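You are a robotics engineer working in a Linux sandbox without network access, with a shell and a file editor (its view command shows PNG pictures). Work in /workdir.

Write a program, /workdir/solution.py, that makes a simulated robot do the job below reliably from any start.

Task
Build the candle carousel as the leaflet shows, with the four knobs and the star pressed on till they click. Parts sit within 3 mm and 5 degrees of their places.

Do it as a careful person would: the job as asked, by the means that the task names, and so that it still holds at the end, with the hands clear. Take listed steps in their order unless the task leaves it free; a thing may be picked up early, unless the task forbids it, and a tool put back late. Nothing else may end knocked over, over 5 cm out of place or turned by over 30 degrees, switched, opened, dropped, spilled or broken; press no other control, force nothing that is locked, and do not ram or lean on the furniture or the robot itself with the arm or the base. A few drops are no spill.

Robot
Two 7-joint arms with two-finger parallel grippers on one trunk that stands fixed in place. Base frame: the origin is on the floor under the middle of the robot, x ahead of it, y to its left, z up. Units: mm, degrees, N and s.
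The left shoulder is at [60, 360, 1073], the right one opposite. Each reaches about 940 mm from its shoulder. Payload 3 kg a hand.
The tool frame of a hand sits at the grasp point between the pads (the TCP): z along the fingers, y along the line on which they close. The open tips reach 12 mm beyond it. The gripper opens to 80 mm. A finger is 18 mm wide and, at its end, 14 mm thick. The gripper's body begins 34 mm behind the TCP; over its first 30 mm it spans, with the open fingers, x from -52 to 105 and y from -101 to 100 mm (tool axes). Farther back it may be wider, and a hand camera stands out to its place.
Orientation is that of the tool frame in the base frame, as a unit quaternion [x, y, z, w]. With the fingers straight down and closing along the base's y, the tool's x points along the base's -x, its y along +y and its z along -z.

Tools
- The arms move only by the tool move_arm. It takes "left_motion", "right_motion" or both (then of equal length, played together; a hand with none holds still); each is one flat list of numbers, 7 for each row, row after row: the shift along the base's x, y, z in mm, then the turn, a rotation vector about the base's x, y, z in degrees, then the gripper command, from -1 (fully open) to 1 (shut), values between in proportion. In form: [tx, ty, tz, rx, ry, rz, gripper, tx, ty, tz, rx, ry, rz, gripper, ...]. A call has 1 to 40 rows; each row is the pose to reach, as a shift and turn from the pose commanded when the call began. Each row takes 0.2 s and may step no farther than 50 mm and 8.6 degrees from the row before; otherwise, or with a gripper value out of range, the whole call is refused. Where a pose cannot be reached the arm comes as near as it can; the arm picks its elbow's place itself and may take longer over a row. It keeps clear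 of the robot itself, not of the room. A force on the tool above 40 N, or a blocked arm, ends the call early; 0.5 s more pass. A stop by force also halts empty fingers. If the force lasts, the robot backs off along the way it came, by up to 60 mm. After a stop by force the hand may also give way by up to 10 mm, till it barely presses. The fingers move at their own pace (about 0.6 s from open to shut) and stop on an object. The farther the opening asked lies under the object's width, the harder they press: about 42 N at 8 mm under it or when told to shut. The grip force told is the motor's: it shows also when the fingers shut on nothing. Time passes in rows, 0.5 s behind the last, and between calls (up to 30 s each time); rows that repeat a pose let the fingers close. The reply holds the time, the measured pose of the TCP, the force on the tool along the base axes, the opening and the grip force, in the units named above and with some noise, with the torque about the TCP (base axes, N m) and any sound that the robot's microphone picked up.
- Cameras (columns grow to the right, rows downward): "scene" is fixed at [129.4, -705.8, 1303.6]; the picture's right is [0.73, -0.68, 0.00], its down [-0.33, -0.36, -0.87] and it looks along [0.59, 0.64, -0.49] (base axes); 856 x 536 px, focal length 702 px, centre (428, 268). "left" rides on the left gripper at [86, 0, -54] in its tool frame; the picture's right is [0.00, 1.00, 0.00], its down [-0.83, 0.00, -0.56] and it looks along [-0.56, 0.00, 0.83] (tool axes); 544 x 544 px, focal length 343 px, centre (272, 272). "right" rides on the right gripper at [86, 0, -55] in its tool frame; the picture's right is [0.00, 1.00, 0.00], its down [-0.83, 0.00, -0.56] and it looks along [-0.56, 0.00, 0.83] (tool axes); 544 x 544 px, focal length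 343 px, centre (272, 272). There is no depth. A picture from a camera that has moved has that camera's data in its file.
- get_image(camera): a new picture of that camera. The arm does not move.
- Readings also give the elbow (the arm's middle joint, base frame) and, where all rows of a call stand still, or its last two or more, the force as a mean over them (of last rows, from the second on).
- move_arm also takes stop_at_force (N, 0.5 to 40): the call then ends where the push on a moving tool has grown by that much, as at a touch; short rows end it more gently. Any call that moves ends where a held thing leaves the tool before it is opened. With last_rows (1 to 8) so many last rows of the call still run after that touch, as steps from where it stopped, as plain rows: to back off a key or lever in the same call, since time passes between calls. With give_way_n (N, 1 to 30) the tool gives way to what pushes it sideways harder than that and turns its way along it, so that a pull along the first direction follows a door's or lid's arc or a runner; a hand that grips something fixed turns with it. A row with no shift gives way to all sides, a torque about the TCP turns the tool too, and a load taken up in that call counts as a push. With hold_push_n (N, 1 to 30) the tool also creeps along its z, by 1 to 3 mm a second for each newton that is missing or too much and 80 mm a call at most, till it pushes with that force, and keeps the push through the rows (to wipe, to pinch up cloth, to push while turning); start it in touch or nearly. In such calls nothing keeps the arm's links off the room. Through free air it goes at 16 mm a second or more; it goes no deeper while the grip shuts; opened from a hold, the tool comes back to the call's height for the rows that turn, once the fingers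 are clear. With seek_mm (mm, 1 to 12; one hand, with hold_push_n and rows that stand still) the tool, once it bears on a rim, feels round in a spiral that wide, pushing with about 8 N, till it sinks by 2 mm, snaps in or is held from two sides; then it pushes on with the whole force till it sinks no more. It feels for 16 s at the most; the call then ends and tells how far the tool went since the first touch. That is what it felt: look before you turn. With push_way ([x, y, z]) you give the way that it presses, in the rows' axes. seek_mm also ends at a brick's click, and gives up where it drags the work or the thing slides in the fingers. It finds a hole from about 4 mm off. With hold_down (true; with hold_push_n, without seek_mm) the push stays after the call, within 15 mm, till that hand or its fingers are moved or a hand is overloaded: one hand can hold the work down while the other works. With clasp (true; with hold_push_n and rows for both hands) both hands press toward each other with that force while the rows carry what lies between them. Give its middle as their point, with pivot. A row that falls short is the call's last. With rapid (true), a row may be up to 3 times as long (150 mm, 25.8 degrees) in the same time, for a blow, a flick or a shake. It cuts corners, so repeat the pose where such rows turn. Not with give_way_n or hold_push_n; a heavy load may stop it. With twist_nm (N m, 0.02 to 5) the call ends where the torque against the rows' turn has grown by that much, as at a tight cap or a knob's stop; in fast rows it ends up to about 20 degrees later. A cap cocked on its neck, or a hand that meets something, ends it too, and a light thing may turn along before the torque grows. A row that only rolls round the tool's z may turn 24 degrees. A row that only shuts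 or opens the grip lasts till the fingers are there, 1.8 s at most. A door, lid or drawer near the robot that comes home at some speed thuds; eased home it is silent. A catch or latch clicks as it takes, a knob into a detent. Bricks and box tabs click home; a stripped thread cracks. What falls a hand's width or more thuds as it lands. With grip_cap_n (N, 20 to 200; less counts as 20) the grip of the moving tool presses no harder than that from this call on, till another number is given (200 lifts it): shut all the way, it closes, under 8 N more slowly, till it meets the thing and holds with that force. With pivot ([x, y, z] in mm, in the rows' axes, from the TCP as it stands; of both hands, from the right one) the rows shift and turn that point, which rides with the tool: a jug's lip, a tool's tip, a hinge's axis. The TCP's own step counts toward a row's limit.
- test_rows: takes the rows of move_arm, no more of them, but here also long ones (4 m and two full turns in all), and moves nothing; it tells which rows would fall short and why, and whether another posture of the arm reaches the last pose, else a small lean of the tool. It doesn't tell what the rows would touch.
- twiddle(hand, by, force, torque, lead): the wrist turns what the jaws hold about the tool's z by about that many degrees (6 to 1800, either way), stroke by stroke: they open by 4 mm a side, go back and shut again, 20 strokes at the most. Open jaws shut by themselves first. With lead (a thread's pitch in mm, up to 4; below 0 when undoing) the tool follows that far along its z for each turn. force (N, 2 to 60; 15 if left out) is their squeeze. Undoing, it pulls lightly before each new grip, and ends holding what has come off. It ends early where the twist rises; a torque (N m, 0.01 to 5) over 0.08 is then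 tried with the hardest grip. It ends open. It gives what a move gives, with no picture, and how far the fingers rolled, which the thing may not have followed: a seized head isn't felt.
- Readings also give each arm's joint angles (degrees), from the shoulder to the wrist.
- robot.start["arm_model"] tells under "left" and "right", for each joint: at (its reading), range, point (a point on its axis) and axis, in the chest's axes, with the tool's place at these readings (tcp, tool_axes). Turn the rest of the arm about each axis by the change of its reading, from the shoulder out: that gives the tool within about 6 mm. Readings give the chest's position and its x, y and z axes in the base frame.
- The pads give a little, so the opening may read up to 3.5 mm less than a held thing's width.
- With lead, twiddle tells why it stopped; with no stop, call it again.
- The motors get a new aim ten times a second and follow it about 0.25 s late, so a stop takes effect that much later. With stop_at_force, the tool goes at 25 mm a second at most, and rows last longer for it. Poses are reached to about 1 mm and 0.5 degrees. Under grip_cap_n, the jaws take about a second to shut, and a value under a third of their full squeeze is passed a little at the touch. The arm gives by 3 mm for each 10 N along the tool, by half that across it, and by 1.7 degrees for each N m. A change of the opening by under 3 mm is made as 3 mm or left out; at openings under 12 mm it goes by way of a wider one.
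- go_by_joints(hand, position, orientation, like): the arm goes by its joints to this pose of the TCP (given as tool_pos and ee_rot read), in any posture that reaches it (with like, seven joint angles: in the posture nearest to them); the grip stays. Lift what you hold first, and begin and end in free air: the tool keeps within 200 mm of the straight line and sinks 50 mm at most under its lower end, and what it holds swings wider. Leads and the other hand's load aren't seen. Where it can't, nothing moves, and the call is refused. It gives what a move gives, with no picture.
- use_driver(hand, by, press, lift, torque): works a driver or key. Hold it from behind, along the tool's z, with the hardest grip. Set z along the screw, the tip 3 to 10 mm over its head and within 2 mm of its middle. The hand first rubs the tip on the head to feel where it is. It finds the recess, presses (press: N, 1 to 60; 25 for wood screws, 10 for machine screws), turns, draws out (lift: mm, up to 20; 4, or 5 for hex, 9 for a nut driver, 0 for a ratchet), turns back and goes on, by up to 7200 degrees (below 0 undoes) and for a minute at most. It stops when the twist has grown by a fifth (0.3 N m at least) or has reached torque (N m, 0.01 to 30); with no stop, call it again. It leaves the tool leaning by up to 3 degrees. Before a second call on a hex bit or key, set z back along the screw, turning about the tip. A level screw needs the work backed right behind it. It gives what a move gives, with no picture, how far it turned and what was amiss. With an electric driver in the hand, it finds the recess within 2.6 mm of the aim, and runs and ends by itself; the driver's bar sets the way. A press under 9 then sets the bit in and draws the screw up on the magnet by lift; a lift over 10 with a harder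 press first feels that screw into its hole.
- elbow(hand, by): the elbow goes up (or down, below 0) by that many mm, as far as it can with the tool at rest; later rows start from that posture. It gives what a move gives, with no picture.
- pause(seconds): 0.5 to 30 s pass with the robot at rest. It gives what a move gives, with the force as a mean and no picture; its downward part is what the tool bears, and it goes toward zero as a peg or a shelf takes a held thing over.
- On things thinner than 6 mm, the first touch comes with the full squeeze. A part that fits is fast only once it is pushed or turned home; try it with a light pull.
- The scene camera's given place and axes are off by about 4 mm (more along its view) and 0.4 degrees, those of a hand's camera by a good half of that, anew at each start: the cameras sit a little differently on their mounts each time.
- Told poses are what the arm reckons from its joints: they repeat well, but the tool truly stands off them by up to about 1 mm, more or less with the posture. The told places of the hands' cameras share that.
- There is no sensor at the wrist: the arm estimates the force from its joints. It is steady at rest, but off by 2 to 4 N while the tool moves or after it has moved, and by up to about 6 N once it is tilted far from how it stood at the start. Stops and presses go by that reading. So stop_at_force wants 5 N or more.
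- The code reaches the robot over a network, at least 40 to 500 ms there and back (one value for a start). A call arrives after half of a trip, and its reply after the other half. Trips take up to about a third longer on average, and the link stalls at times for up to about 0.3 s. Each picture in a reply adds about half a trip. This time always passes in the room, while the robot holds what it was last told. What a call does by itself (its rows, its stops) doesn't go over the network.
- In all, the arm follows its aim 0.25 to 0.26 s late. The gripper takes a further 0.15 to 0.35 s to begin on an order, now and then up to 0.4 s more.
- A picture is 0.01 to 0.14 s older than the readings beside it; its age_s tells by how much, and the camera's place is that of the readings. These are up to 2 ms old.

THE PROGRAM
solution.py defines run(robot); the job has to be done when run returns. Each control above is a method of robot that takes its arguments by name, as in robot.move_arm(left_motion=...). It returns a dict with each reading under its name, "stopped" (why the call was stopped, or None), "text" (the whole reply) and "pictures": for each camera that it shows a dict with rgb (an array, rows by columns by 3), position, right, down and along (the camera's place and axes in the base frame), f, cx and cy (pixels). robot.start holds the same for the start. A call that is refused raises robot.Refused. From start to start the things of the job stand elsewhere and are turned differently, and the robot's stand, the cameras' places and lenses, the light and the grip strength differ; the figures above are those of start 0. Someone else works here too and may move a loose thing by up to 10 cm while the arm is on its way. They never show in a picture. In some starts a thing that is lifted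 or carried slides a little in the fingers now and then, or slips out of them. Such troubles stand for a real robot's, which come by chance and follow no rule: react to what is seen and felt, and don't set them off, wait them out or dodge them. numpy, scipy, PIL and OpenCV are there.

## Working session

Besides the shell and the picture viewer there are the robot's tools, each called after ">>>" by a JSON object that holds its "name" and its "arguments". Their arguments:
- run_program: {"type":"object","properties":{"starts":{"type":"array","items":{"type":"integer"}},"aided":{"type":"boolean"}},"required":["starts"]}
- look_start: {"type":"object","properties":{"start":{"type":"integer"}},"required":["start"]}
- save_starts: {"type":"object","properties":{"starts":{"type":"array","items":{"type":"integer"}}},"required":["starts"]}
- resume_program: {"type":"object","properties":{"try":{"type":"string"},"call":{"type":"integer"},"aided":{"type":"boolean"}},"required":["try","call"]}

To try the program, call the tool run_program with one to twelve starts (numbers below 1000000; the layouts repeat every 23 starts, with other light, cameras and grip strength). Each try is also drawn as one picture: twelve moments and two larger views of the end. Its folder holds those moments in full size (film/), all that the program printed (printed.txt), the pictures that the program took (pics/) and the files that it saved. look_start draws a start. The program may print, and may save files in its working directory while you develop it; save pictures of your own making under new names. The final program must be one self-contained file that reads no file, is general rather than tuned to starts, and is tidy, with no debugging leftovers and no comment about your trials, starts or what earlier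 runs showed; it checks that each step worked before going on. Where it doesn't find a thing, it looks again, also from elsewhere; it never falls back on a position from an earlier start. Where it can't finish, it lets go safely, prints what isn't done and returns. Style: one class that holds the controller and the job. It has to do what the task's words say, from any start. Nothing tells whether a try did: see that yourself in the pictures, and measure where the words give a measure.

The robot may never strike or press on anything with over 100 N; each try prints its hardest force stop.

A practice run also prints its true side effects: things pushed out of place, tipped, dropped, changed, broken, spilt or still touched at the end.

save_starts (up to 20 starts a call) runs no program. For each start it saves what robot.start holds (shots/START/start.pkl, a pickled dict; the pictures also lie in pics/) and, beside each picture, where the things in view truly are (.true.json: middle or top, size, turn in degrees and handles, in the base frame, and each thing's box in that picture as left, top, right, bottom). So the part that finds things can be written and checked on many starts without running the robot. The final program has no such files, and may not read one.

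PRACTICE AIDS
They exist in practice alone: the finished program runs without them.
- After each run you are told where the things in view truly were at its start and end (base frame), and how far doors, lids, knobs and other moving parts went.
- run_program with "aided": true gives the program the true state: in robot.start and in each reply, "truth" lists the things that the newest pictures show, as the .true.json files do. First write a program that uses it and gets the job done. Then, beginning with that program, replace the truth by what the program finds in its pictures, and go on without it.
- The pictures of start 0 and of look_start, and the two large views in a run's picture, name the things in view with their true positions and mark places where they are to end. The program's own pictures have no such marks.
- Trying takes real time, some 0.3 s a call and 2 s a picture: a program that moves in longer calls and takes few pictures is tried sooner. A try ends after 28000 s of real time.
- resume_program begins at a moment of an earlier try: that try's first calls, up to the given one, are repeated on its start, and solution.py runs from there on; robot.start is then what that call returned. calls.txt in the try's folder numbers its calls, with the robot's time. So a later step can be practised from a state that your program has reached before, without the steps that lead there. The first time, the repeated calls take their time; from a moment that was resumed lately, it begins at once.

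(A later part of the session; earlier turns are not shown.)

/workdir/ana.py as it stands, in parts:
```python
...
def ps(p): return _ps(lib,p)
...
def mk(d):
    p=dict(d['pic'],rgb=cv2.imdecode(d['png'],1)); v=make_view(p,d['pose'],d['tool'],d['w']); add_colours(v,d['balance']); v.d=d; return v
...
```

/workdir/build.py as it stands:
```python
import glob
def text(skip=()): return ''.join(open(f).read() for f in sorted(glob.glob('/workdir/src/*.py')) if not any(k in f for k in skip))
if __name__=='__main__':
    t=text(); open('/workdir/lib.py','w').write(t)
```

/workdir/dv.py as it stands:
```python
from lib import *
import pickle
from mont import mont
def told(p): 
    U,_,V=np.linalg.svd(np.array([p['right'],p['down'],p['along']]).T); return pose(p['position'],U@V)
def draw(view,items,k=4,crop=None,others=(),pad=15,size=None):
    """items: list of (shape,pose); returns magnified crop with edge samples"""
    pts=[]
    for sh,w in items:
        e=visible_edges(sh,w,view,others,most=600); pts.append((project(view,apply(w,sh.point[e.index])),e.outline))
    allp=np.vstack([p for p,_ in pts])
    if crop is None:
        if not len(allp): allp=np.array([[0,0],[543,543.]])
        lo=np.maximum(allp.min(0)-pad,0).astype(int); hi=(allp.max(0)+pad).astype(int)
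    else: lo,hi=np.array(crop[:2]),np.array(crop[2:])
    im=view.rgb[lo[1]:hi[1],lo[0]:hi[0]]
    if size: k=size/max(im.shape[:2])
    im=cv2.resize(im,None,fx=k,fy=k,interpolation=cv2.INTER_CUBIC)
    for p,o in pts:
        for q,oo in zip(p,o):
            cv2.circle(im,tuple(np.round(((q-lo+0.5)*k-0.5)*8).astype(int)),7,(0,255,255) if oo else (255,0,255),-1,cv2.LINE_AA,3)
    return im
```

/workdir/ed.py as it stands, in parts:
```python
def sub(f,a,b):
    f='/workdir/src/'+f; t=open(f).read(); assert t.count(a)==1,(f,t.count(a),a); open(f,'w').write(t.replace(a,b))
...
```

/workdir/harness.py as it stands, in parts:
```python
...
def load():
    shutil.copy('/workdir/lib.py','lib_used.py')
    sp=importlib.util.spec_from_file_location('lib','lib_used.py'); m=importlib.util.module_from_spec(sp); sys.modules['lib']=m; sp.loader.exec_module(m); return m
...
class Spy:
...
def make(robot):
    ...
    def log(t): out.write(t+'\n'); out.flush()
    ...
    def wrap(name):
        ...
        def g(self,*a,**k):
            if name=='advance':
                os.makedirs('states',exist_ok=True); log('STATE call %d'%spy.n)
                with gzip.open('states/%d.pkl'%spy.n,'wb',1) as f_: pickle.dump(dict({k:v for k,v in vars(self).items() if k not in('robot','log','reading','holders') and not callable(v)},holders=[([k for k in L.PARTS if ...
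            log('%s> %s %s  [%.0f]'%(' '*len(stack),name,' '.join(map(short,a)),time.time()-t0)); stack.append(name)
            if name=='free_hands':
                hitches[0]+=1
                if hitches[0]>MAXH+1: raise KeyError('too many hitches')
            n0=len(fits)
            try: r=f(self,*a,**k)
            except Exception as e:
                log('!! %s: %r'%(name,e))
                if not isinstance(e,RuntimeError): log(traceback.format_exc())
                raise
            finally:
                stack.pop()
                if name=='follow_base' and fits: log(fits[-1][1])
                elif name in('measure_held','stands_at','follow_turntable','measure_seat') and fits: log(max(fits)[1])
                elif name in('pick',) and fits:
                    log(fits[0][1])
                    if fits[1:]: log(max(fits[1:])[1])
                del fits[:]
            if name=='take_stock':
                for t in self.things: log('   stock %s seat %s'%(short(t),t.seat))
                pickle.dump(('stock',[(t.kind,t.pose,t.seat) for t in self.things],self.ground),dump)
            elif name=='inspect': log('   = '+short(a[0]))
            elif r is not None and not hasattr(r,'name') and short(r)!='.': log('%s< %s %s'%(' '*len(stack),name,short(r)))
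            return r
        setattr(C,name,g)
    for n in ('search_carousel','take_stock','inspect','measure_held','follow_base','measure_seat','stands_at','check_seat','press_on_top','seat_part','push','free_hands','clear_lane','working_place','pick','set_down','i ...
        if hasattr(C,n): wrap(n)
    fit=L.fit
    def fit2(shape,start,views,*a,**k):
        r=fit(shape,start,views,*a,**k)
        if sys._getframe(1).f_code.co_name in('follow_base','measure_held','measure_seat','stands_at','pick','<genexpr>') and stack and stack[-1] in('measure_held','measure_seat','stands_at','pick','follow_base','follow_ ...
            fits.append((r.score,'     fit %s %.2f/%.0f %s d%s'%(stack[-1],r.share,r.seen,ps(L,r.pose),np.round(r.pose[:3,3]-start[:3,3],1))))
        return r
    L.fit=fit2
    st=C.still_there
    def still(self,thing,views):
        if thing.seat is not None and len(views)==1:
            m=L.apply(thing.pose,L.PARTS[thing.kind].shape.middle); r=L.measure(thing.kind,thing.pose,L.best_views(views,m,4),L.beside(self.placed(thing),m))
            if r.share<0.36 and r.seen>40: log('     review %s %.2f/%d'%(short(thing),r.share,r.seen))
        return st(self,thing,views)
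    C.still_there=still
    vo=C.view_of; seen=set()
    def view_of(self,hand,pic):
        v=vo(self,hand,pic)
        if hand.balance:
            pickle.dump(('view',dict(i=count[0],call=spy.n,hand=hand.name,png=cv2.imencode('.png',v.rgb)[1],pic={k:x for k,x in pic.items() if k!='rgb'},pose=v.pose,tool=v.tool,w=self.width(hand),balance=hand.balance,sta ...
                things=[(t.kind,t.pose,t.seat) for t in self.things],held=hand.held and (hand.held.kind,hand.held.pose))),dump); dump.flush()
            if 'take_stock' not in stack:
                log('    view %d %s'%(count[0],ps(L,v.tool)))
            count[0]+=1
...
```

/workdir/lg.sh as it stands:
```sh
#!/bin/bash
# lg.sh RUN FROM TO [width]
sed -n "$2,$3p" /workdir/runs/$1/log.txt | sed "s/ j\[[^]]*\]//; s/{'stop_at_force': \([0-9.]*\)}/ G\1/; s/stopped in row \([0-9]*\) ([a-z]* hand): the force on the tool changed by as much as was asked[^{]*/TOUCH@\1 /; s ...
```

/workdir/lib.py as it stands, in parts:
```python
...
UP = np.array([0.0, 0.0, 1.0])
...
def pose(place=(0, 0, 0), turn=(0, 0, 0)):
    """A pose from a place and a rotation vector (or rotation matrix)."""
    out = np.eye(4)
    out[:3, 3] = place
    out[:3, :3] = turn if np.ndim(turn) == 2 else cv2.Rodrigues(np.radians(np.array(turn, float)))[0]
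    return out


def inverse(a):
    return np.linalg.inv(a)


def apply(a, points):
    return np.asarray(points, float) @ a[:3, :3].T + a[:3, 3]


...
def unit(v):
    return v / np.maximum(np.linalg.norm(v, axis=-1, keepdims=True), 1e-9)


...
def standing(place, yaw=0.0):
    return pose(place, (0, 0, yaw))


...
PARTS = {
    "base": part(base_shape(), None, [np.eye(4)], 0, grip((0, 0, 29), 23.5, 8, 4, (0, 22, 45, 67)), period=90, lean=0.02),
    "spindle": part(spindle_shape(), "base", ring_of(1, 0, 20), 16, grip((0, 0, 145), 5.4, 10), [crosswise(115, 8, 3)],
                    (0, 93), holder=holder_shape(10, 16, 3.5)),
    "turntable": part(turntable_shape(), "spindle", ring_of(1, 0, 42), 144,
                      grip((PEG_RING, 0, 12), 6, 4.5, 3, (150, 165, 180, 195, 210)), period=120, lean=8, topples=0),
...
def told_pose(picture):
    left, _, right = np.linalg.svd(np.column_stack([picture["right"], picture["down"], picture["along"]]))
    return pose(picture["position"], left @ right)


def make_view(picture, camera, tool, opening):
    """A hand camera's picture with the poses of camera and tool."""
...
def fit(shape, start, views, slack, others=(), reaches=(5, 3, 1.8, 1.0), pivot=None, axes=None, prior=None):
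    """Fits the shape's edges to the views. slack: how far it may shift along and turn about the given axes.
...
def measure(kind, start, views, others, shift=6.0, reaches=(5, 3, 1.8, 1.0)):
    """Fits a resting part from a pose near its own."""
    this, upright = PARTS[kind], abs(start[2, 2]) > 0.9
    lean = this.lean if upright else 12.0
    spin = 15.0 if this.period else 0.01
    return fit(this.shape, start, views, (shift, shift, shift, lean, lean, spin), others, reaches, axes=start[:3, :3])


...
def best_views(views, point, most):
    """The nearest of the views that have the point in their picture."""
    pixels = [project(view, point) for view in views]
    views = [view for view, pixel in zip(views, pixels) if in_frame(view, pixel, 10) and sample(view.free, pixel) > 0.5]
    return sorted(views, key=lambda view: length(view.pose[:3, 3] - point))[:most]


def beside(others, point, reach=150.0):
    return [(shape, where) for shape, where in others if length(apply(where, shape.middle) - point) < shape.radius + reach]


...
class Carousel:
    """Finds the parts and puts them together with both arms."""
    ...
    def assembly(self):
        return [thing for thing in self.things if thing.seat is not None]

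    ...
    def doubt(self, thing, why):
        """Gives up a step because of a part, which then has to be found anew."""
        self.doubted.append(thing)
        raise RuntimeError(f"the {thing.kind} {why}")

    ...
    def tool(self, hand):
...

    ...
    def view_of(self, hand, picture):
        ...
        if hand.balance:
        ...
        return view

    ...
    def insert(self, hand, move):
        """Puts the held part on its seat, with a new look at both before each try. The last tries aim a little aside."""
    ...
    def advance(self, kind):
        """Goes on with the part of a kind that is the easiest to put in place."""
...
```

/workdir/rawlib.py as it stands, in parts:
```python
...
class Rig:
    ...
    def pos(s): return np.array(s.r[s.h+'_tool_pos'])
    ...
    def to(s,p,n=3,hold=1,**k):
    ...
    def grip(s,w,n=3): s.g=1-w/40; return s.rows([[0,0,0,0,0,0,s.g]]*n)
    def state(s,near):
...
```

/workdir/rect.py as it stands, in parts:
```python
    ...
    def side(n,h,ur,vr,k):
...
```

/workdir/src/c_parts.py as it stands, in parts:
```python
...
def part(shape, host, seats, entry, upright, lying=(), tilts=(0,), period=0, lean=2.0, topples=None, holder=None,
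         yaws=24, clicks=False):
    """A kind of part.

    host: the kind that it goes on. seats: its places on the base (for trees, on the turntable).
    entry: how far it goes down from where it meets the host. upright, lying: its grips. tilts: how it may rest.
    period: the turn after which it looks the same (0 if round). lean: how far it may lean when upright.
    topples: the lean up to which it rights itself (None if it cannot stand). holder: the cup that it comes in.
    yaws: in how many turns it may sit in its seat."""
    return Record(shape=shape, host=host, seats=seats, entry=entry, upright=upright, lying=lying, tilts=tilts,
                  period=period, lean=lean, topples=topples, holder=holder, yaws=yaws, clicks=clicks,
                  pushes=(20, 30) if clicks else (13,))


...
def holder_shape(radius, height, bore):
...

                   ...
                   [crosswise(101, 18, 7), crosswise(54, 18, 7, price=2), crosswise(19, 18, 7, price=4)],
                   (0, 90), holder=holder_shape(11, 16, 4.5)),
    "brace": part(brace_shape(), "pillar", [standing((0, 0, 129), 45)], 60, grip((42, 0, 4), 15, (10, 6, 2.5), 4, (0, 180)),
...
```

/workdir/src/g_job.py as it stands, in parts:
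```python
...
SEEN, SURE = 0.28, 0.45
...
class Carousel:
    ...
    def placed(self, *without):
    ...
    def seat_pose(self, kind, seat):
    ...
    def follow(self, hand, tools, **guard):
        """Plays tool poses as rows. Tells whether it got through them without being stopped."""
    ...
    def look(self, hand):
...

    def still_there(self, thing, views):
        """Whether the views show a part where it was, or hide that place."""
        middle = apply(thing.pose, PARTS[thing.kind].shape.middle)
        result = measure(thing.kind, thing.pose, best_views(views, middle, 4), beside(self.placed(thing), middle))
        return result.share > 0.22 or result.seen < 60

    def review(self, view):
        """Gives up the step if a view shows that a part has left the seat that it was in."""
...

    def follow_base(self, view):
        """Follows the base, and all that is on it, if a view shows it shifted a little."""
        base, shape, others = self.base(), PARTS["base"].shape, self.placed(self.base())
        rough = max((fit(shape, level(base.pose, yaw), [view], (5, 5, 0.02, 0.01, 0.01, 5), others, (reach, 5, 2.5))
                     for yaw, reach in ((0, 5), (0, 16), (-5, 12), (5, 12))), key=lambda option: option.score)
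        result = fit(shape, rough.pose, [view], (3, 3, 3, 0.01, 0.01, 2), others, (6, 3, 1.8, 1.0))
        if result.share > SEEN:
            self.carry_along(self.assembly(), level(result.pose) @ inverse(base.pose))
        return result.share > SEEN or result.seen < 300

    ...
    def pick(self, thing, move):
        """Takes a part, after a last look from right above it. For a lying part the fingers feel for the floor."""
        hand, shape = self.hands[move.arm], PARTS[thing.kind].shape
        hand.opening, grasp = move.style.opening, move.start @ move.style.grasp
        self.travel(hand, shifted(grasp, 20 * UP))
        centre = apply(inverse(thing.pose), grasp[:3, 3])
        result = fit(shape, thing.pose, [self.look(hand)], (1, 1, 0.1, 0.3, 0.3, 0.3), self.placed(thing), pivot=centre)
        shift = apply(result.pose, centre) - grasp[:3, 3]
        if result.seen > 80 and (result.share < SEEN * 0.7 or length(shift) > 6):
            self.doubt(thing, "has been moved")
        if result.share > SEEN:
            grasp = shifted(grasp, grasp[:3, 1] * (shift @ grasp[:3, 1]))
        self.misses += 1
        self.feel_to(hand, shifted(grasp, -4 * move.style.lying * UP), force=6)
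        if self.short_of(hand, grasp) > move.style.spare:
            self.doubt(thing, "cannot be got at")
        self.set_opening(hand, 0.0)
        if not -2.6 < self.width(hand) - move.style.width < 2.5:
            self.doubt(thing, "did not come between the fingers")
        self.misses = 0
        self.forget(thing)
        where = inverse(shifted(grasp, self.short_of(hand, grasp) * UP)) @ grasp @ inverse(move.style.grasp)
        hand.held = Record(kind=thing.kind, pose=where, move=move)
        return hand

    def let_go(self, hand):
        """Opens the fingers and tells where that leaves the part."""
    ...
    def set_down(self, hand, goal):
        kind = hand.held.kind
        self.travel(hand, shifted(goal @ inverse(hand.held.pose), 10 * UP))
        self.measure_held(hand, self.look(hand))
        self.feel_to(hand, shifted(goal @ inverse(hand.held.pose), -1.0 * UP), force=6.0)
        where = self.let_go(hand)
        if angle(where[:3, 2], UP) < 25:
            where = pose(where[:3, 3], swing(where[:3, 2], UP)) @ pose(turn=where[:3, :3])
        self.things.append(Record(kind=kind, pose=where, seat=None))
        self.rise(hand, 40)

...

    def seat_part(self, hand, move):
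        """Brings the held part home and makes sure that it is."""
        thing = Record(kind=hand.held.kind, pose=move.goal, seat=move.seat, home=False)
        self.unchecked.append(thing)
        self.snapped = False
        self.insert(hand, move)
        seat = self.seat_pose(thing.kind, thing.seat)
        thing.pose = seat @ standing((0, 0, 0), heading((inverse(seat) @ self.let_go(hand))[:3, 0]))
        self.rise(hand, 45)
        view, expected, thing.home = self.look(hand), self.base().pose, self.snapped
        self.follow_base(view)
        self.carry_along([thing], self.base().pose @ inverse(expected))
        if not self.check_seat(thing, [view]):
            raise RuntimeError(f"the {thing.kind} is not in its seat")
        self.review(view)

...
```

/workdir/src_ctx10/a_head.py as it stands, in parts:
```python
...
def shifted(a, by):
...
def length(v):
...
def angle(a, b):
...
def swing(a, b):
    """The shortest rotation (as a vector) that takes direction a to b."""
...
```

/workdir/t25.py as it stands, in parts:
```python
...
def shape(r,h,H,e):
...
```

View /workdir/v/m.png

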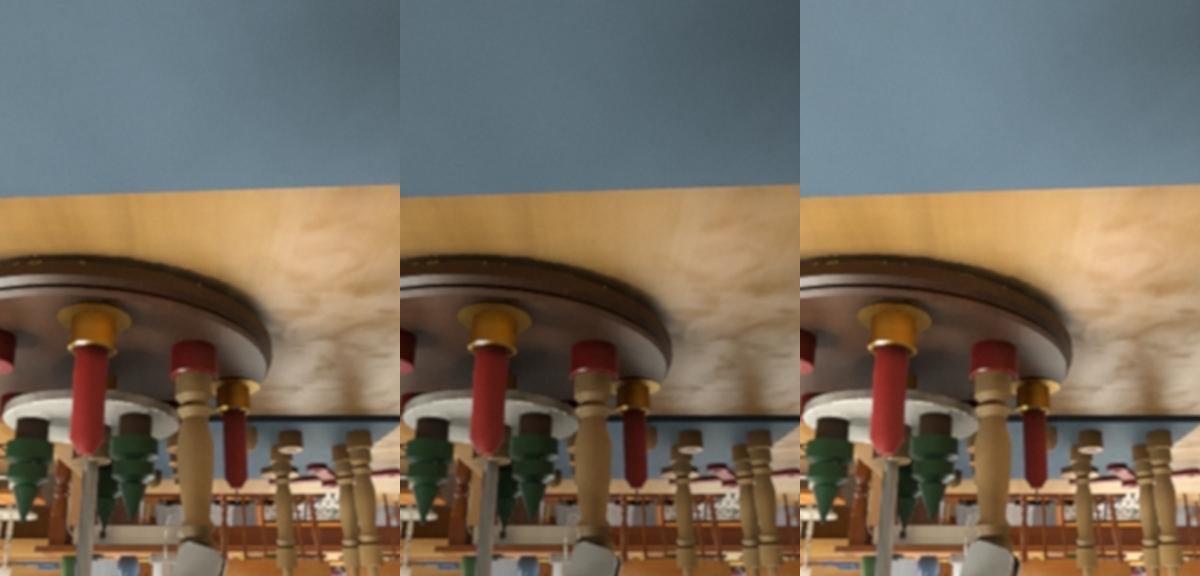

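```bash
cd /workdir; cat > t91.py <<'EOF'
import pickle,numpy as np,cv2,lib as L
P=pickle.load(open('v/side.pkl','rb'))
for tag,cam,pic,truth in P:
    if cam!='left': continue
    cam_=L.told_pose(pic); v=L.make_view(pic,cam_,cam_@L.inverse(L.CAMERA),80)
    b=L.fit(L.PARTS['base'].shape,L.standing((685,61,740),-99.2),[v],(3,3,3,1,1,1),reaches=(5,3,1.8,1))
    s=b.pose@L.PARTS['pillar'].seats[1]
    r=L.fit(L.PARTS['pillar'].shape,s,[v],(2,0.3,2,0.3,3,0.01),[(L.PARTS['base'].shape,b.pose)],reaches=(4,3,1.8,1),pivot=(0,0,14))
    e=L.inverse(s)@r.pose
    print(tag,round(b.share,2),round(r.share,2),'at shoulder',np.round(L.apply(r.pose,(0,0,14))-L.apply(s,(0,0,14)),2),'at pads',np.round(L.apply(r.pose,(0,0,101))-L.apply(s,(0,0,101)),2))
EOF
python t91.py
```

```text
held 0.48 0.55 at shoulder [-1.14  0.17  0.14] at pads [1.45 0.14 0.09]
centred 0.49 0.55 at shoulder [-1.47  0.17  0.24] at pads [-0.84  0.17  0.24]
free 0.48 0.55 at shoulder [-1.16  0.22  0.01] at pads [-1.34  0.28  0.01]
```

```bash
cd /workdir; cat > exp2.py <<'EOF'
import sys,time; sys.path.insert(0,'/workdir')
from rawlib import *
def go(robot):
    out=open('/workdir/v/exp.log','a'); log=lambda *a: (print(*a,file=out),out.flush()); log('=== new'); t0=time.time()
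    rng=np.random.default_rng(1); H=4
    R=Rig(robot); z=R.pos()[2]; R.to((744.8,103.2,z+H),1,2); log('first',R.pos()); R.grip(34); R.grip(34,1)
    p,b=R.state(R.pos()); log(p['centre'],p['tilt'],b['centre'],R.heard)
    for dx in [3,-3,3,-3,4,-4,4,-4,5,-5,5,-5,6,-6,6,-6,7,-7,7,-7]:
        if p['centre'][2]!=824 or abs(p['centre'][0]-743)>12: return
        c=np.array([p['centre'][0]+0.3,p['centre'][1]+0.3,z]); R.to(c,1,2); R.grip(0); c=R.pos()
        R.to(c+(dx,rng.uniform(-1.5,1.5),H),1,2)
        f=R.r['right_force']; d=np.round(R.pos()-c,1)
        R.grip(34,3); R.grip(34,1); p2,b2=R.state(R.pos())
        log(d,'->',p2['centre'],p2['tilt'],np.subtract(b2['centre'],b['centre'])[:2],p2['yaw']-p['yaw'],R.heard); p,b=p2,b2
EOF
rm -f v/exp.log
```

```text
(no output)
```

>>> {"name": "resume_program", "arguments": {"try": "047_start73", "call": 272, "aided": true}}

```text
start 73: the program ran to its end; ended at 758 s after 52 calls; force stops 0; side effects: none; picture: runs/053_start73/film.png
truly, at the start (base frame, mm): carousel base middle [788.0, 61.0, 758.0], turned -99.0 degrees; steel spindle middle [882.0, 249.0, 833.0], turned -87.0 degrees; white turntable middle [631.0, 464.0, 763.0], turned 47.0 degrees; fir tree middle [749.0, 231.0, 775.0], turned 23.0 degrees; fir tree middle [651.0, 287.0, 775.0], turned 170.0 degrees; fir tree middle [766.0, 280.0, 775.0], turned 170.0 degrees; turned pillar middle [885.0, -110.0, 814.0], turned -90.0 degrees; turned pillar middle [885.0, -165.0, 814.0], turned -90.0 degrees; turned pillar middle [825.0, -110.0, 814.0], turned -90.0 degrees; turned pillar middle [825.0, -165.0, 814.0], turned -90.0 degrees; red cross brace middle [910.0, -319.0, 756.0], turned 26.0 degrees; little red candle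 middle [730.0, -120.0, 778.0], turned -90.0 degrees; little red candle middle [730.0, -186.0, 778.0], turned -90.0 degrees; little red candle middle [730.0, -252.0, 778.0], turned -90.0 degrees; little red candle middle [730.0, -318.0, 778.0], turned -90.0 degrees; fan wheel middle [826.0, 399.0, 767.0], turned -87.0 degrees
truly, at the end (base frame, mm): carousel base middle [692.0, 74.0, 758.0], turned -105.0 degrees; steel spindle middle [693.0, 73.0, 843.0], turned -146.0 degrees; white turntable middle [693.0, 73.0, 795.0], turned 123.0 degrees; fir tree middle [664.0, 88.0, 815.0], turned -47.0 degrees; fir tree middle [721.0, 91.0, 815.0], turned 33.0 degrees; fir tree middle [694.0, 40.0, 815.0], turned -118.0 degrees; turned pillar middle [885.0, -110.0, 814.0], turned -90.0 degrees; turned pillar middle [885.0, -165.0, 814.0], turned -90.0 degrees; turned pillar middle [817.0, 140.0, 761.0], turned 122.0 degrees; turned pillar middle [825.0, -165.0, 814.0], turned -90.0 degrees; red cross brace middle [910.0, -319.0, 756.0], turned 27.0 degrees; little red candle middle [713.0, 152.0, 791.0], turned -150.0 degrees; little red candle middle [771.0, 53.0, 791.0], turned 47.0 degrees; little red candle middle [614.0, 94.0, 791.0], turned -60.0 degrees; little red candle middle [672.0, -5.0, 791.0], turned -60.0 degrees; fan wheel middle [822.0, 401.0, 767.0], turned -87.0 degrees
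```

```bash
cd /workdir; cat v/exp.log | tr -s ' ' | sed 's/\.0\b//g'
```

```text
=== new
first [743.8 103. 871.4]
[741, 102, 824] 0 [685, 61, 758] 
[ 2.7 -0.8 3.9] -> [742, 102, 824] 0 [0. 0.] 0 
[-2.9 1. 3.6] -> [741, 102, 824] 0 [0. 0.] 0 
[ 3.4 -0.6 4.3] -> [742, 102, 824] 0 [0. 0.] -5 
[-2.7 1.6 3.3] -> [743, 103, 824] 1 [1. 2.] -23 
[3.6 0. 3.8] -> [750, 104, 824] 3 [2. 2.] -9 
[-3.9 0.2 2.9] -> [747, 107, 824] 0 [0. 5.] 259 
[4.5 0. 4.8] -> [750, 108, 824] 0 [2. 2.] 41 
[-4.3 -0.4 4. ] -> [817, 140, 761] 106 [2. 2.] -12 
```

```bash
cd /workdir; cat ana.py | head -60; cat t48.py | head -30; cat src/a_head.py
```

```text
import os
os.environ['OMP_NUM_THREADS']='1'; os.environ['OPENBLAS_NUM_THREADS']='1'
from dv import *
import lib, time, sys, glob
from harness import ps as _ps
def ps(p): return _ps(lib,p)
NAMES={'carousel base':'base','steel spindle':'spindle','white turntable':'turntable','fir tree':'tree','turned pillar':'pillar','red cross brace':'brace','little red candle':'candle','fan wheel':'fan','pillar knob':'knob'}
def records(run):
    f=open(f'/workdir/runs/{run}/views.pkl','rb'); out=[]
    while True:
        try: out.append(pickle.load(f))
        except Exception: return out
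def mk(d):
    p=dict(d['pic'],rgb=cv2.imdecode(d['png'],1)); v=make_view(p,d['pose'],d['tool'],d['w']); add_colours(v,d['balance']); v.d=d; return v
def load(run):
    R=records(run); return Record(raw=[r[1] for r in R if r[0]=='view'],stocks=[r[1:] for r in R if r[0]=='stock'])
def offline(things,ground):
    c=Carousel.__new__(Carousel); c.shoulders=[np.array([60,360,1073.]),np.array([60,-360,1073.])]
    c.things=[Record(kind=k,pose=p.copy(),seat=s) for k,p,s in things]; c.ground=ground; c.doubted=[]; c.tried=[]; c.misses=0
    c.holders=[(PARTS[t.kind].holder,pose(t.pose[:3,3])) for t in c.things if PARTS[t.kind].holder and t.seat is None]
    return c
def showmap(top,extra=None):
    im=cv2.applyColorMap((np.clip((top-735)/200,0,1)**.5*255).astype(np.uint8),cv2.COLORMAP_TURBO)
    if extra is not None: im[~extra]//=2
    return im[120:1000,50:480].transpose(1,0,2)[::-1,::-1,::-1].copy()
def overlay(d,size=544):
    v=mk(d); items=[(PARTS[k].shape,p) for k,p,s in d['things']]
    if d['held']: items.append((PARTS[d['held'][0]].shape,d['tool']@d['held'][1]))
    im=v.rgb.copy()
    for i,(sh,w) in enumerate(items):
        e=visible_edges(sh,w,v,items[:i]+items[i+1:],most=300)
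        for q in project(v,apply(w,sh.point[e.index])): im[int(round(q[1])),int(round(q[0]))]=(0,255,255)
    return im
from t21 import *
import gzip
def state(run,n):
    c=Carousel.__new__(Carousel); vars(c).update(pickle.load(gzip.open(f'runs/{run}/states/{n}.pkl'))); c.tried=[]
    c.holders=[(PARTS[k].holder,p) for k,p in c.holders]; return c
def ms(m): return 'NOWAY' if m.cost==np.inf else '[%.1f %s %s>%s seat %s goal %s]'%(m.cost,'LR'[m.arm],tl(m.start@m.style.grasp),tl(m.goal@m.style.grasp),m.seat,ps(m.goal))
if __name__=='__main__':
  for run,n,k in(('015_start10',443,'star'),('015_start12',153,'tree'),('015_start5',457,'knob')):
    c=state(run,n); x=[t for t in c.all_of(k) if t.seat is None][0]; t=time.time(); m=c.plan_for(x); print(run,ps(x.pose),ms(m),'%.0fs'%(time.time()-t))
    t=time.time(); s=plan_shove(k,x.pose,c.ground.table,c.shoulders,room_over(c.heights(x)))
    if s.cost<np.inf:
        x.pose=shifted(x.pose,0.8*s.shift); print('  shove',round(s.cost,1),s.arm,ps(s.tool),s.shift.round(),'%.0fs'%(time.time()-t),ms(c.plan_for(x)))
"""Builds the candle carousel in the order of its leaflet.

Parts are found by colour in the hand cameras' pictures and measured by fitting their outlines.
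Grasps and ways are chosen for clearance against a model of everything on the table.
Lengths are in mm, angles in degrees, and a pose is a 4 x 4 matrix.
"""
from copy import copy
from functools import lru_cache
from itertools import product
from types import SimpleNamespace as Record

import cv2
import numpy as np
from scipy import ndimage
from scipy.spatial.transform import Rotation

UP = np.array([0.0, 0.0, 1.0])


# ---------------------------------------------------------------- poses

def pose(place=(0, 0, 0), turn=(0, 0, 0)):
    """A pose from a place and a rotation vector (or rotation matrix)."""
    out = np.eye(4)
    out[:3, 3] = place
    out[:3, :3] = turn if np.ndim(turn) == 2 else cv2.Rodrigues(np.radians(np.array(turn, float)))[0]
    return out


def inverse(a):
    return np.linalg.inv(a)


def apply(a, points):
    return np.asarray(points, float) @ a[:3, :3].T + a[:3, 3]


def shifted(a, by):
    return pose(a[:3, 3] + by, a[:3, :3])


def turn_of(matrix):
    return Rotation.from_matrix(matrix[:3, :3]).as_rotvec(degrees=True)


def unit(v):
    return v / np.maximum(np.linalg.norm(v, axis=-1, keepdims=True), 1e-9)


def length(v):
    return float(np.linalg.norm(v))


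def angle(a, b):
    return float(np.degrees(np.arccos(np.clip(unit(a) @ unit(b), -1, 1))))


def heading(v):
    return float(np.degrees(np.arctan2(v[1], v[0])))


def toward(azimuth):
    return np.array([np.cos(np.radians(azimuth)), np.sin(np.radians(azimuth)), 0.0])


def wrap(degrees):
    return (degrees + 180) % 360 - 180


def swing(a, b):
    """The shortest rotation (as a vector) that takes direction a to b."""
    axis = np.cross(a, b)
    return unit(axis if length(axis) > 1e-6 else np.cross(a, [0.6, 0.8, 0.0])) * angle(a, b)


def standing(place, yaw=0.0):
    return pose(place, (0, 0, yaw))
```

```bash
cd /workdir; cat > t92.py <<'EOF'
from ana import *
import gzip
D=load('047_start73'); st=sorted(int(f.split('/')[-1][:-4]) for f in glob.glob('runs/047_start73/states/*.pkl')); n=max(s for s in st if s<262)
c=Carousel.__new__(Carousel); vars(c).update(pickle.load(gzip.open(f'runs/047_start73/states/{n}.pkl'))); h=c.hands[1]
sh=PARTS['pillar'].shape
def tilt(p,tool): 
    x=unit(np.cross(tool[:3,1],UP)); return np.round(np.degrees([p[:3,2]@x,p[:3,2]@tool[:3,1]]),2)
d=D.raw[75]; v0=mk(d); held=d['held'][1]; start=v0.tool@held; print(ps(start))
piv=apply(inverse(start),v0.tool[:3,3])
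r0=fit(sh,start,[v0],(1.5,1.5,1.5,0.01,0.01,0.01),pivot=piv); print('ref',r0.share,ps(r0.pose),r0.doubt.round(2)); ref=inverse(v0.tool)@r0.pose
r=fit(sh,r0.pose,[v0],(1.5,1.5,1.5,3,3,0.01),pivot=piv); print('all free',ps(r.pose),r.doubt.round(2))
for tag,cam,pic,truth in pickle.load(open('v/side.pkl','rb')):
    if cam!='right': continue
    c.reading={'right_grip_width':34.5 if tag=='free' else 16.5}; v=c.view_of(h,pic)
    base=c.base().pose; others=[(PARTS[t.kind].shape,t.pose) for t in c.assembly()]
    b=fit(PARTS['base'].shape,base,[v],(3,3,3,0.01,0.01,2),others[1:]+[(sh,v.tool@ref)],(6,3,1.8,1.0))
    r=fit(sh,v.tool@ref,[v],(0.05,0.05,2.5,3,3,0.01),others,pivot=piv)
    s=b.pose@PARTS['pillar'].seats[1]
    a=fit(sh,s,[v],(0.2,0.2,0.05,3,3,0.01),others,pivot=(0,0,14))
    a2=fit(sh,s,[v],(2,2,2,3,3,0.01),others,pivot=(0,0,14))
    print(tag,'diff',tilt(r.pose,v.tool),round(r.share,2),r.doubt.round(2),'abs',tilt(a.pose,v.tool),round(a.share,2),'free',tilt(a2.pose,v.tool),a2.doubt.round(2),ps(b.pose))
EOF
python t92.py
```

```text
(742.1 101.7 801.6 | t0.4 az61 yaw5.6)
ref 0.636150120150889 (741.3 101.6 802.0 | t0.4 az61 yaw5.6) [0.09 0.02 0.04 0.01 0.01 0.01]
all free (741.3 101.8 802.3 | t0.4 az155 yaw5.6) [0.15 0.03 0.05 0.03 0.09 0.01]
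held diff [1.58 0.26] 0.64 [0.05 0.02 0.03 0.03 0.06 0.01] abs [2.1  0.29] 0.58 free [1.05 0.24] [0.1  0.05 0.05 0.04 0.1  0.01] (684.0 60.8 739.9 | t0.0 az22 yaw-99.3)
centred diff [0.54 0.13] 0.63 [0.05 0.02 0.03 0.04 0.07 0.01] abs [1.06 0.16] 0.57 free [0.05 0.11] [0.1  0.05 0.05 0.04 0.1  0.01] (684.1 60.6 739.9 | t0.0 az30 yaw-99.2)
free diff [-0.07 -0.01] 0.64 [0.05 0.02 0.03 0.04 0.07 0.01] abs [ 0.51 -0.05] 0.59 free [-0.31 -0.07] [0.11 0.05 0.05 0.04 0.1  0.01] (684.0 60.8 739.8 | t0.0 az43 yaw-99.3)
```

```bash
cd /workdir; ./lg.sh 047_start73 735 890 170 | grep -v "^  *#\|stock\|view\|follow_base\|plan_for\|measure_held" | tail -50; for r in 111 74; do echo; n=$(grep -n '!!' runs/047_start$r/log.txt | head -1 | cut -d: -f1); ./lg.sh 047_start$r $((n-12)) $n 150; done; grep -h "review" runs/047_*/log.txt | awk '{print $2,$(NF)}' | sed 's/(.* / /' | sort | tr '\n' ' '
```

```text
< bring_out False
STATE call 312
> advance pillar  [1082]
 > inspect pillar(825.3 -163.9 752.1 | t0.4 az-156 yaw-0.0)  [1086]
   = pillar(825.0 -164.7 750.2 | t0.0 az56 yaw-0.0)
 > pick pillar(825.0 -164.7 750.2 | t0.0 az56 yaw-0.0) [1117]
     fit pick 0.64/820 (824.9 -165.1 750.2 | t0.1 az-111 yaw-0.0) d[-0.1 -0.4 -0.1]
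 > seat_part right [1130]
  > insert right [1130]
   < measure_seat (741.1 102.5 760.0 | t0.0 az-9 yaw-99.0)
   > push right 13  [1154]
  < let_go (742.0 102.8 760.5 | t0.2 az-60 yaw65.8)
  > check_seat pillar(741.0 102.5 760.0 | t0.0 az0 yaw65.8) .  [1169]
   > stands_at pillar(741.0 102.5 760.0 | t0.0 az0 yaw65.8) .  [1169]
     fit stands_at 0.61/804 (740.6 101.8 760.1 | t0.1 az57 yaw65.8) d[-0.4 -0.7  0.1]
   < stands_at 0.12211217524782114
  < check_seat True
STATE call 332
> advance pillar  [1169]
 > inspect pillar(884.6 -164.5 752.3 | t0.6 az39 yaw-0.0)  [1173]
   = pillar(884.6 -165.0 750.2 | t0.1 az50 yaw-0.0)
 > pick pillar(884.6 -165.0 750.2 | t0.1 az50 yaw-0.0) [1183]
     fit pick 0.60/853 (885.1 -164.7 750.1 | t0.2 az-156 yaw0.0) d[ 0.5  0.3 -0. ]
 > seat_part right [1196]
  > insert right [1196]
   < measure_seat (725.2 4.4 760.0 | t0.0 az0 yaw-98.9)
   > push right 13  [1222]
  < let_go (725.5 3.9 760.3 | t0.2 az46 yaw66.2)
  > check_seat pillar(725.6 4.5 760.0 | t0.0 az0 yaw66.3) .  [1235]
   > stands_at pillar(725.6 4.5 760.0 | t0.0 az0 yaw66.3) .  [1235]
     fit stands_at 0.68/853 (725.5 3.8 760.2 | t0.1 az-144 yaw66.3) d[-0.  -0.7 -3.8]
   < stands_at 0.1203192403374942
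  < check_seat True
STATE call 350
> advance pillar  [1236]
 > inspect pillar(883.9 -109.1 752.2 | t0.5 az1 yaw-0.0)  [1238]
   = pillar(884.9 -109.8 750.1 | t0.2 az31 yaw0.0)
 > pick pillar(884.9 -109.8 750.1 | t0.2 az31 yaw0.0) [1249]
     fit pick 0.67/1094 (884.2 -109.6 750.2 | t0.1 az39 yaw0.0) d[-0.7  0.2  0.1]
 > seat_part right [1260]
  > insert right [1260]
   < measure_seat (642.5 118.0 760.0 | t0.0 az0 yaw-99.0)
!! insert: RuntimeError('the candle has left its seat')
!! seat_part: RuntimeError('the candle has left its seat')
!! advance: RuntimeError('the candle has left its seat')
> free_hands   [1272]
 > set_down right (884.9 -109.8 750.1 | t0.2 az31 yaw15.0)  [1272]

  #210 564s r n18 d(-33.0 320.2 34.3) -> [646.1, 51.9, 850.7] F[1.1, 2.1, -0.8] w14.1  
  #211 565s r n1 d(0.6 -0.0 -0.8) G7.0 -> [647.0, 51.9, 849.7] F[-0.6, -0.5, 0.1] w14.1  
    view 61 (646.8 52.0 849.6 | t179.8 az127 yaw-115.5)
     fit measure_held 0.79/333 (647.1 52.0 803.0 | t0.2 az-178 yaw64.5) d[ 0.4 -0.1  0.3]
   < measure_held True
    > follow_base .  [762]
     fit follow_base 0.54/2831 (640.3 135.1 739.9 | t0.0 az110 yaw-85.8) d[ 0.1 -0.2 -0.1]
    < follow_base True
   < measure_seat (646.3 53.3 761.0 | t0.0 az0 yaw-85.8)
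     review candle(634.3 216.9 761.0 | t0.0 az0 yaw-55.6) 0.07/60
!! insert: RuntimeError('the candle has left its seat')

  #193 525s r n11 d(-56.9 164.3 34.4) -> [638.0, -18.5, 851.7] F[1.4, 0.6, -1.2] w13.7  
  #194 526s r n1 d(-0.1 -0.3 -1.4) G7.0 -> [638.3, -18.6, 850.2] F[0.3, -1.0, -0.8] w13.7  
    view 55 (637.8 -18.0 850.2 | t179.9 az-16 yaw-120.6)
     fit measure_held 0.78/344 (637.9 -18.5 803.2 | t0.5 az98 yaw59.4) d[-0.  -0.5  5.3]
   < measure_held True
    > follow_base .  [724]
     fit follow_base 0.52/2855 (639.8 65.2 740.2 | t0.0 az88 yaw-90.9) d[ 0.  -0.2  0.2]
    < follow_base True
   < measure_seat (638.6 -16.8 761.0 | t0.0 az0 yaw-90.9)
     review candle(641.1 147.2 761.0 | t0.0 az0 yaw44.1) 0.20/74
!! insert: RuntimeError('the candle has left its seat')
candle 0.07/60 candle 0.20/123 candle 0.20/74 tree 0.29/62 tree 0.32/184 tree 0.35/42 tree 0.35/428 
```

```bash
cd /workdir; ./lg.sh 047_start73 888 1010 170 | grep -v "^  *#.* [lr] n[0-9][0-9] \|view\|follow_base" | head -60; tail -22 runs/047_start73/printed.txt | cut -c1-300
```

```text
 > set_down right (884.9 -109.8 750.1 | t0.2 az31 yaw15.0)  [1272]
     fit measure_held 0.65/1037 (884.4 -110.7 793.8 | t0.4 az60 yaw15.1) d[0.1 0.2 0. ]
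  < measure_held True
  #366 951s r n3 d(0.0 0.0 0.0) -> [886.1, -109.1, 858.1] F[0.9, -1.9, 2.1] w33.6  
  < let_go (884.6 -109.9 750.2 | t0.3 az54 yaw15.0)
  #367 952s r n5 d(0.0 0.0 40.0) -> [886.3, -108.4, 898.5] F[0.7, -1.6, 1.6] w33.6  
> take_stock   [1293]
  #369 959s r n1 d(0.0 0.0 0.0){'hand': 'right', 'position': [450.0, -450.0, 1050.0], 'orientation': [0, 1, 0, 0], 'like': [0, -25, 0, 147, 0, 58, 0]} -> [449.9, -449.6, 
 > check_seat pillar(643.3 119.0 760.2 | t0.0 az24 yaw-99.0)  [1339]
  > stands_at pillar(643.3 119.0 760.2 | t0.0 az24 yaw-99.0) .  [1354]
     fit stands_at 0.05/1441 (645.6 121.1 755.5 | t2.5 az-92 yaw-99.0) d[ 2.3  2.1 -4.7]
 < check_seat False
 > check_seat candle(765.9 48.9 761.2 | t0.0 az24 yaw-99.0)  [1354]
  > stands_at candle(765.9 48.9 761.2 | t0.0 az24 yaw-99.0) .  [1361]
     fit stands_at 0.69/306 (764.4 49.0 760.2 | t0.4 az41 yaw-99.0) d[-1.4  0.1 -9. ]
  < stands_at -1.1019319573834991
 < check_seat True
   stock base(684.9 61.8 740.2 | t0.0 az24 yaw-99.0) seat 0
   stock spindle(684.9 61.8 760.2 | t0.0 az24 yaw-69.3) seat 0
   stock turntable(685.5 63.4 781.0 | t0.7 az-120 yaw157.5) seat 0
   stock tree(711.8 83.5 787.4 | t0.7 az-120 yaw-127.4) seat 2
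   stock tree(654.8 76.0 786.9 | t0.7 az-120 yaw-22.3) seat 0
   stock tree(689.8 30.4 786.6 | t0.7 az-120 yaw67.3) seat 1
   stock candle(697.7 142.8 761.2 | t0.0 az24 yaw-54.1) seat 2
   stock candle(672.0 -19.2 761.3 | t0.0 az24 yaw35.7) seat 0
   stock candle(603.9 74.6 761.3 | t0.0 az24 yaw35.7) seat 3
   stock pillar(742.1 103.3 760.2 | t0.0 az24 yaw65.8) seat 1
   stock pillar(726.4 4.6 760.2 | t0.0 az24 yaw66.1) seat 0
   stock fan(824.7 400.3 757.3 | t0.5 az-173 yaw21.2) seat None
   stock brace(910.8 -318.1 750.7 | t0.1 az-54 yaw26.5) seat None
   stock knob(693.3 -291.6 750.6 | t0.5 az152 yaw0.0) seat None
   stock knob(681.6 -151.4 750.3 | t0.1 az-40 yaw0.0) seat None
   stock knob(785.0 -93.4 750.4 | t3.6 az16 yaw119.8) seat None
   stock knob(642.7 -376.1 756.9 | t146.0 az-59 yaw68.7) seat None
   stock star(729.1 326.0 763.4 | t103.1 az150 yaw-116.5) seat None
   stock pillar(805.8 120.0 751.0 | t89.7 az16 yaw106.1) seat None
   stock pillar(884.6 -109.9 750.2 | t0.0 az-126 yaw15.0) seat None
   stock candle(765.9 48.9 761.2 | t0.0 az24 yaw-99.0) seat 1
STATE call 403
> advance pillar  [1361]
 < plan_for nomove
 < plan_for move[3.2 arm1 seat2 open34 pick(884.6 -109.9 858.7 | t146.0 az45 yaw-135.0) put(643.4 119.0 868.8 | t146.0 az-9 yaw171.0)]
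 > inspect pillar(884.6 -109.9 750.2 | t0.0 az-126 yaw15.0)  [1364]
  #405 1037s l n4 d(-18.1 21.6 0.1) -> [449.6, 450.0, 1049.8] F[0.2, -1.6, -1.7] w79.5  
   = pillar(885.1 -109.5 750.3 | t0.2 az31 yaw15.0)
 < plan_for move[3.3 arm1 seat2 open34 pick(885.5 -109.3 858.8 | t146.2 az45 yaw-135.0) put(643.4 119.0 868.8 | t146.0 az-9 yaw171.0)]
 > pick pillar(885.1 -109.5 750.3 | t0.2 az31 yaw15.0) [1379]
  #413 1057s r n3 d(0.0 0.0 0.0) -> [885.7, -108.9, 858.2] F[3.1, -1.0, 2.3] w16.5  
     fit pick 0.67/1082 (884.8 -110.5 750.3 | t0.1 az-149 yaw15.0) d[-0.4 -1.  -0. ]
  #414 1059s r n6 d(0.0 0.0 22.0) -> [885.6, -108.7, 880.6] F[-0.5, -1.0, 1.5] w16.5  
 > seat_part right [1391]
  > insert right [1391]
  #416 1065s r n3 d(-0.2 0.7 -12.5) G7.0 -> [643.4, 119.5, 910.1] F[0.2, -2.4, 2.7] w16.5  
     fit measure_held 0.68/1048 (641.5 119.1 801.8 | t0.5 az48 yaw-9.0) d[-1.3  0.   0. ]
   < measure_held True
   < measure_seat (643.0 118.1 760.0 | t0.0 az17 yaw-99.0)
  #418 1068s r n5 d(0.7 -1.5 -21.2) G7.0 -> [644.1, 117.5, 889.2] F[-0.8, -2.5, 3.1] w16.5  
   > push right 13  [1416]
  #421 1077s r n3 d(0.0 0.0 0.0) -> [644.4, 118.4, 867.7] F[-0.8, -1.5, 3.4] w34.5  
  < let_go (642.5 118.7 760.0 | t0.2 az-98 yaw-9.0)
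Hitch: the pillar is not in its seat
Hitch: the candle has left its seat
Hitch: the pillar is not where it was
Hitch: the pillar is not where it was
Hitch: the pillar is not where it was
Hitch: there is no way to take the pillar
Hitch: the pillar is not where it was
Hitch: there is no way to take the pillar
                          ^^^^^^^^^^^^^^^^^^^^^^^^^^^^^^^^^^
KeyError: 'too many hitches'
```

```bash
cd /workdir; cp -r src src_ctx11; cat ed.py; cat > e7.py <<'EOF'
from ed import *
f='src/c_parts.py'
sub(f,'''         yaws=24, clicks=False):''','''         yaws=24, clicks=False, rocks=False):''')
sub(f,'''    yaws: in how many turns it may sit in its seat."""''','''    yaws: in how many turns it may sit in its seat. rocks: whether it rocks out of its seat if let go leaning."""''')
sub(f,'''yaws=yaws, clicks=clicks,
''','''yaws=yaws, clicks=clicks, rocks=rocks,
''')
sub(f,'''holder=holder_shape(11, 16, 4.5)),''','''holder=holder_shape(11, 16, 4.5), rocks=True),''')
f='src/g_job.py'
sub(f,'''    def still_there(self, thing, views):
        """Whether the views show a part where it was, or hide that place."""
        middle = apply(thing.pose, PARTS[thing.kind].shape.middle)
        result = measure(thing.kind, thing.pose, best_views(views, middle, 4), beside(self.placed(thing), middle))
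        return result.share > 0.22 or result.seen < 60
''','''    def still_there(self, thing, views):
        """Whether the views show a part where it was, or hide that place. A single view has to be clearer."""
        middle = apply(thing.pose, PARTS[thing.kind].shape.middle)
        result = measure(thing.kind, thing.pose, best_views(views, middle, 4), beside(self.placed(thing), middle))
        share, seen = (0.22, 60) if len(views) > 1 else (0.16, 120)
        return result.share > share or result.seen < seen
''')
sub(f,'''    def follow_base(self, view):''','''    def gauge_upright(self, hand):
        """Notes where the camera sees a gripped part that still stands upright, so that it can tell a lean later."""
        view, held = self.look(hand), hand.held
        across = unit(view.tool[:3, 1] * (1, 1, 0))
        result = fit(PARTS[held.kind].shape, set_upright(view.tool @ held.pose), [view], (1, 1, 1, 0.5, 0.01, 0.01),
                     self.placed() + self.holders, axes=np.column_stack([np.cross(across, UP), across, UP]))
        if result.share > SEEN:
            held.pose = inverse(view.tool) @ result.pose

    def overhang(self, hand, seat):
        """By how much a part that is in its seat, and still held, leans over at the height of the pads."""
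        view, held = self.look(hand), hand.held
        start, pads = view.tool @ held.pose, inverse(held.pose)[:3, 3]
        result = max((fit(PARTS[held.kind].shape, shifted(start, slid * UP), [view], (0.05, 0.05, 2.5, 3, 3, 0.01),
                          self.placed(), (7, 4, 2, 1.0), pads) for slid in (0, seat[2, 3] - start[2, 3])),
                     key=lambda option: option.score)
        return result.pose[:3, 2] * (1, 1, 0) * (pads[2] - 12) * (result.share > SEEN)

    def follow_base(self, view):''')
sub(f,'''        hand.held = Record(kind=thing.kind, pose=where, move=move)
''','''        hand.held = Record(kind=thing.kind, pose=where, move=move)
        if PARTS[thing.kind].rocks and not move.style.lying:
            self.gauge_upright(hand)
''')
sub(f,'''        where = self.let_go(hand)
        if angle(where[:3, 2], UP) < 25:
            where = pose(where[:3, 3], swing(where[:3, 2], UP)) @ pose(turn=where[:3, :3])
        self.things.append(Record(kind=kind, pose=where, seat=None))
''','''        where = self.let_go(hand)
        self.things.append(Record(kind=kind, pose=set_upright(where) if angle(where[:3, 2], UP) < 25 else where, seat=None))
''')
sub(f,'''    def seat_part(self, hand, move):''','''    def straighten(self, hand, seat):
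        """Moves the hand sideways until the part that it holds in a seat stands upright."""
        for _ in range(4):
            overhang = self.overhang(hand, seat)
            if length(overhang) < 1:
                return
            self.follow(hand, [shifted(self.tool(hand), -overhang)] * 4)

    def seat_part(self, hand, move):''')
sub(f,'''        seat = self.seat_pose(thing.kind, thing.seat)
        thing.pose = seat @''','''        seat = self.seat_pose(thing.kind, thing.seat)
        if PARTS[thing.kind].rocks:
            self.straighten(hand, seat)
        thing.pose = seat @''')
f='src/a_head.py'
sub(f,'''def standing(place, yaw=0.0):''','''def set_upright(a):
    return pose(a[:3, 3], swing(a[:3, 2], UP)) @ pose(turn=a[:3, :3])


def standing(place, yaw=0.0):''')
f='harness.py'
sub(f,"'bring_out','make_room'):","'bring_out','overhang','gauge_upright'):")
sub(f,"in('follow_base','measure_held','measure_seat','stands_at','pick','<genexpr>') and stack and stack[-1] in(","in('gauge_upright','follow_base','measure_held','measure_seat','stands_at','pick','<genexpr>') and stack and stack[-1] in('overhang','gauge_upright',")
sub(f,"elif name in('measure_held',","elif name in('overhang','gauge_upright','measure_held',")
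EOF
python e7.py; python build.py; cp stub.py solution.py; rm -f exp.py; grep STATE runs/047_start73/log.txt | tr '\n' ' '; grep -n "STATE\|> advance" runs/047_start73/log.txt | grep -B1 "advance pillar" | head -3
```

```text
def sub(f,a,b):
    f='/workdir/src/'+f; t=open(f).read(); assert t.count(a)==1,(f,t.count(a),a); open(f,'w').write(t.replace(a,b))
def block(f,first,nxt,new):
    """replace from text `first` up to (not including) text `nxt` (None: end of file)"""
    f='/workdir/src/'+f; t=open(f).read(); assert t.count(first)==1,(t.count(first),first); i=t.index(first); j=t.index(nxt,i+1) if nxt else len(t); open(f,'w').write(t[:i]+new+t[j:])
STATE call 46 STATE call 66 STATE call 86 STATE call 106 STATE call 127 STATE call 146 STATE call 168 STATE call 196 STATE call 219 STATE call 256 STATE call 312 STATE call 332 STATE call 350 STATE call 403 STATE call 429 STATE call 438 STATE call 473 STATE call 481 STATE call 515 STATE call 523 STATE call 532 STATE call 567 STATE call 602 STATE call 611 STATE call 646 622:STATE call 256
623:> advance pillar  [895]
736:STATE call 312Traceback (most recent call last):
  File "/workdir/e7.py", line 3, in <module>
    sub(f,'''         yaws=24, clicks=False):''','''         yaws=24, clicks=False, rocks=False):''')
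    ~~~^^^^^^^^^^^^^^^^^^^^^^^^^^^^^^^^^^^^^^^^^^^^^^^^^^^^^^^^^^^^^^^^^^^^^^^^^^^^^^^^^^^^^^^^^^^^^^
  File "/workdir/ed.py", line 2, in sub
    f='/workdir/src/'+f; t=open(f).read(); assert t.count(a)==1,(f,t.count(a),a); open(f,'w').write(t.replace(a,b))
                           ~~~~^^^
FileNotFoundError: [Errno 2] No such file or directory: '/workdir/src/src/c_parts.py'
```

```bash
cd /workdir; sed -i "s#f='src/#f='#; s#f='harness.py'#f='../harness.py'#" e7.py; python e7.py; python - <<'EOF'
from ed import *
sub('../harness.py','''    vo=C.view_of;''','''    lg=C.let_go
    def let_go(self,hand):
        held=hand.held; r=lg(self,hand)
        if held.kind=='pillar' and 'seat_part' in stack:
            v=self.look(hand); s=v.tool@held.pose; pads=L.inverse(held.pose)[:3,3]
            f_=fit(L.PARTS['pillar'].shape,L.set_upright(s),[v],(2,2,2,0.01,0.01,0.01),self.placed(),(7,4,2,1))
            log('     RELEASE true overhang %s share %.2f'%(np.round((L.apply(s,pads)-L.apply(f_.pose,pads))[:2],1),f_.share))
        return r
    C.let_go=let_go
    vo=C.view_of;''')
EOF
python build.py; echo '["047_start73",256]' > resume.json; cat > exp.py <<'EOF'
def experiment(c):
    for k in range(4): c.advance('pillar')
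EOF
```

```text
(no output)
```

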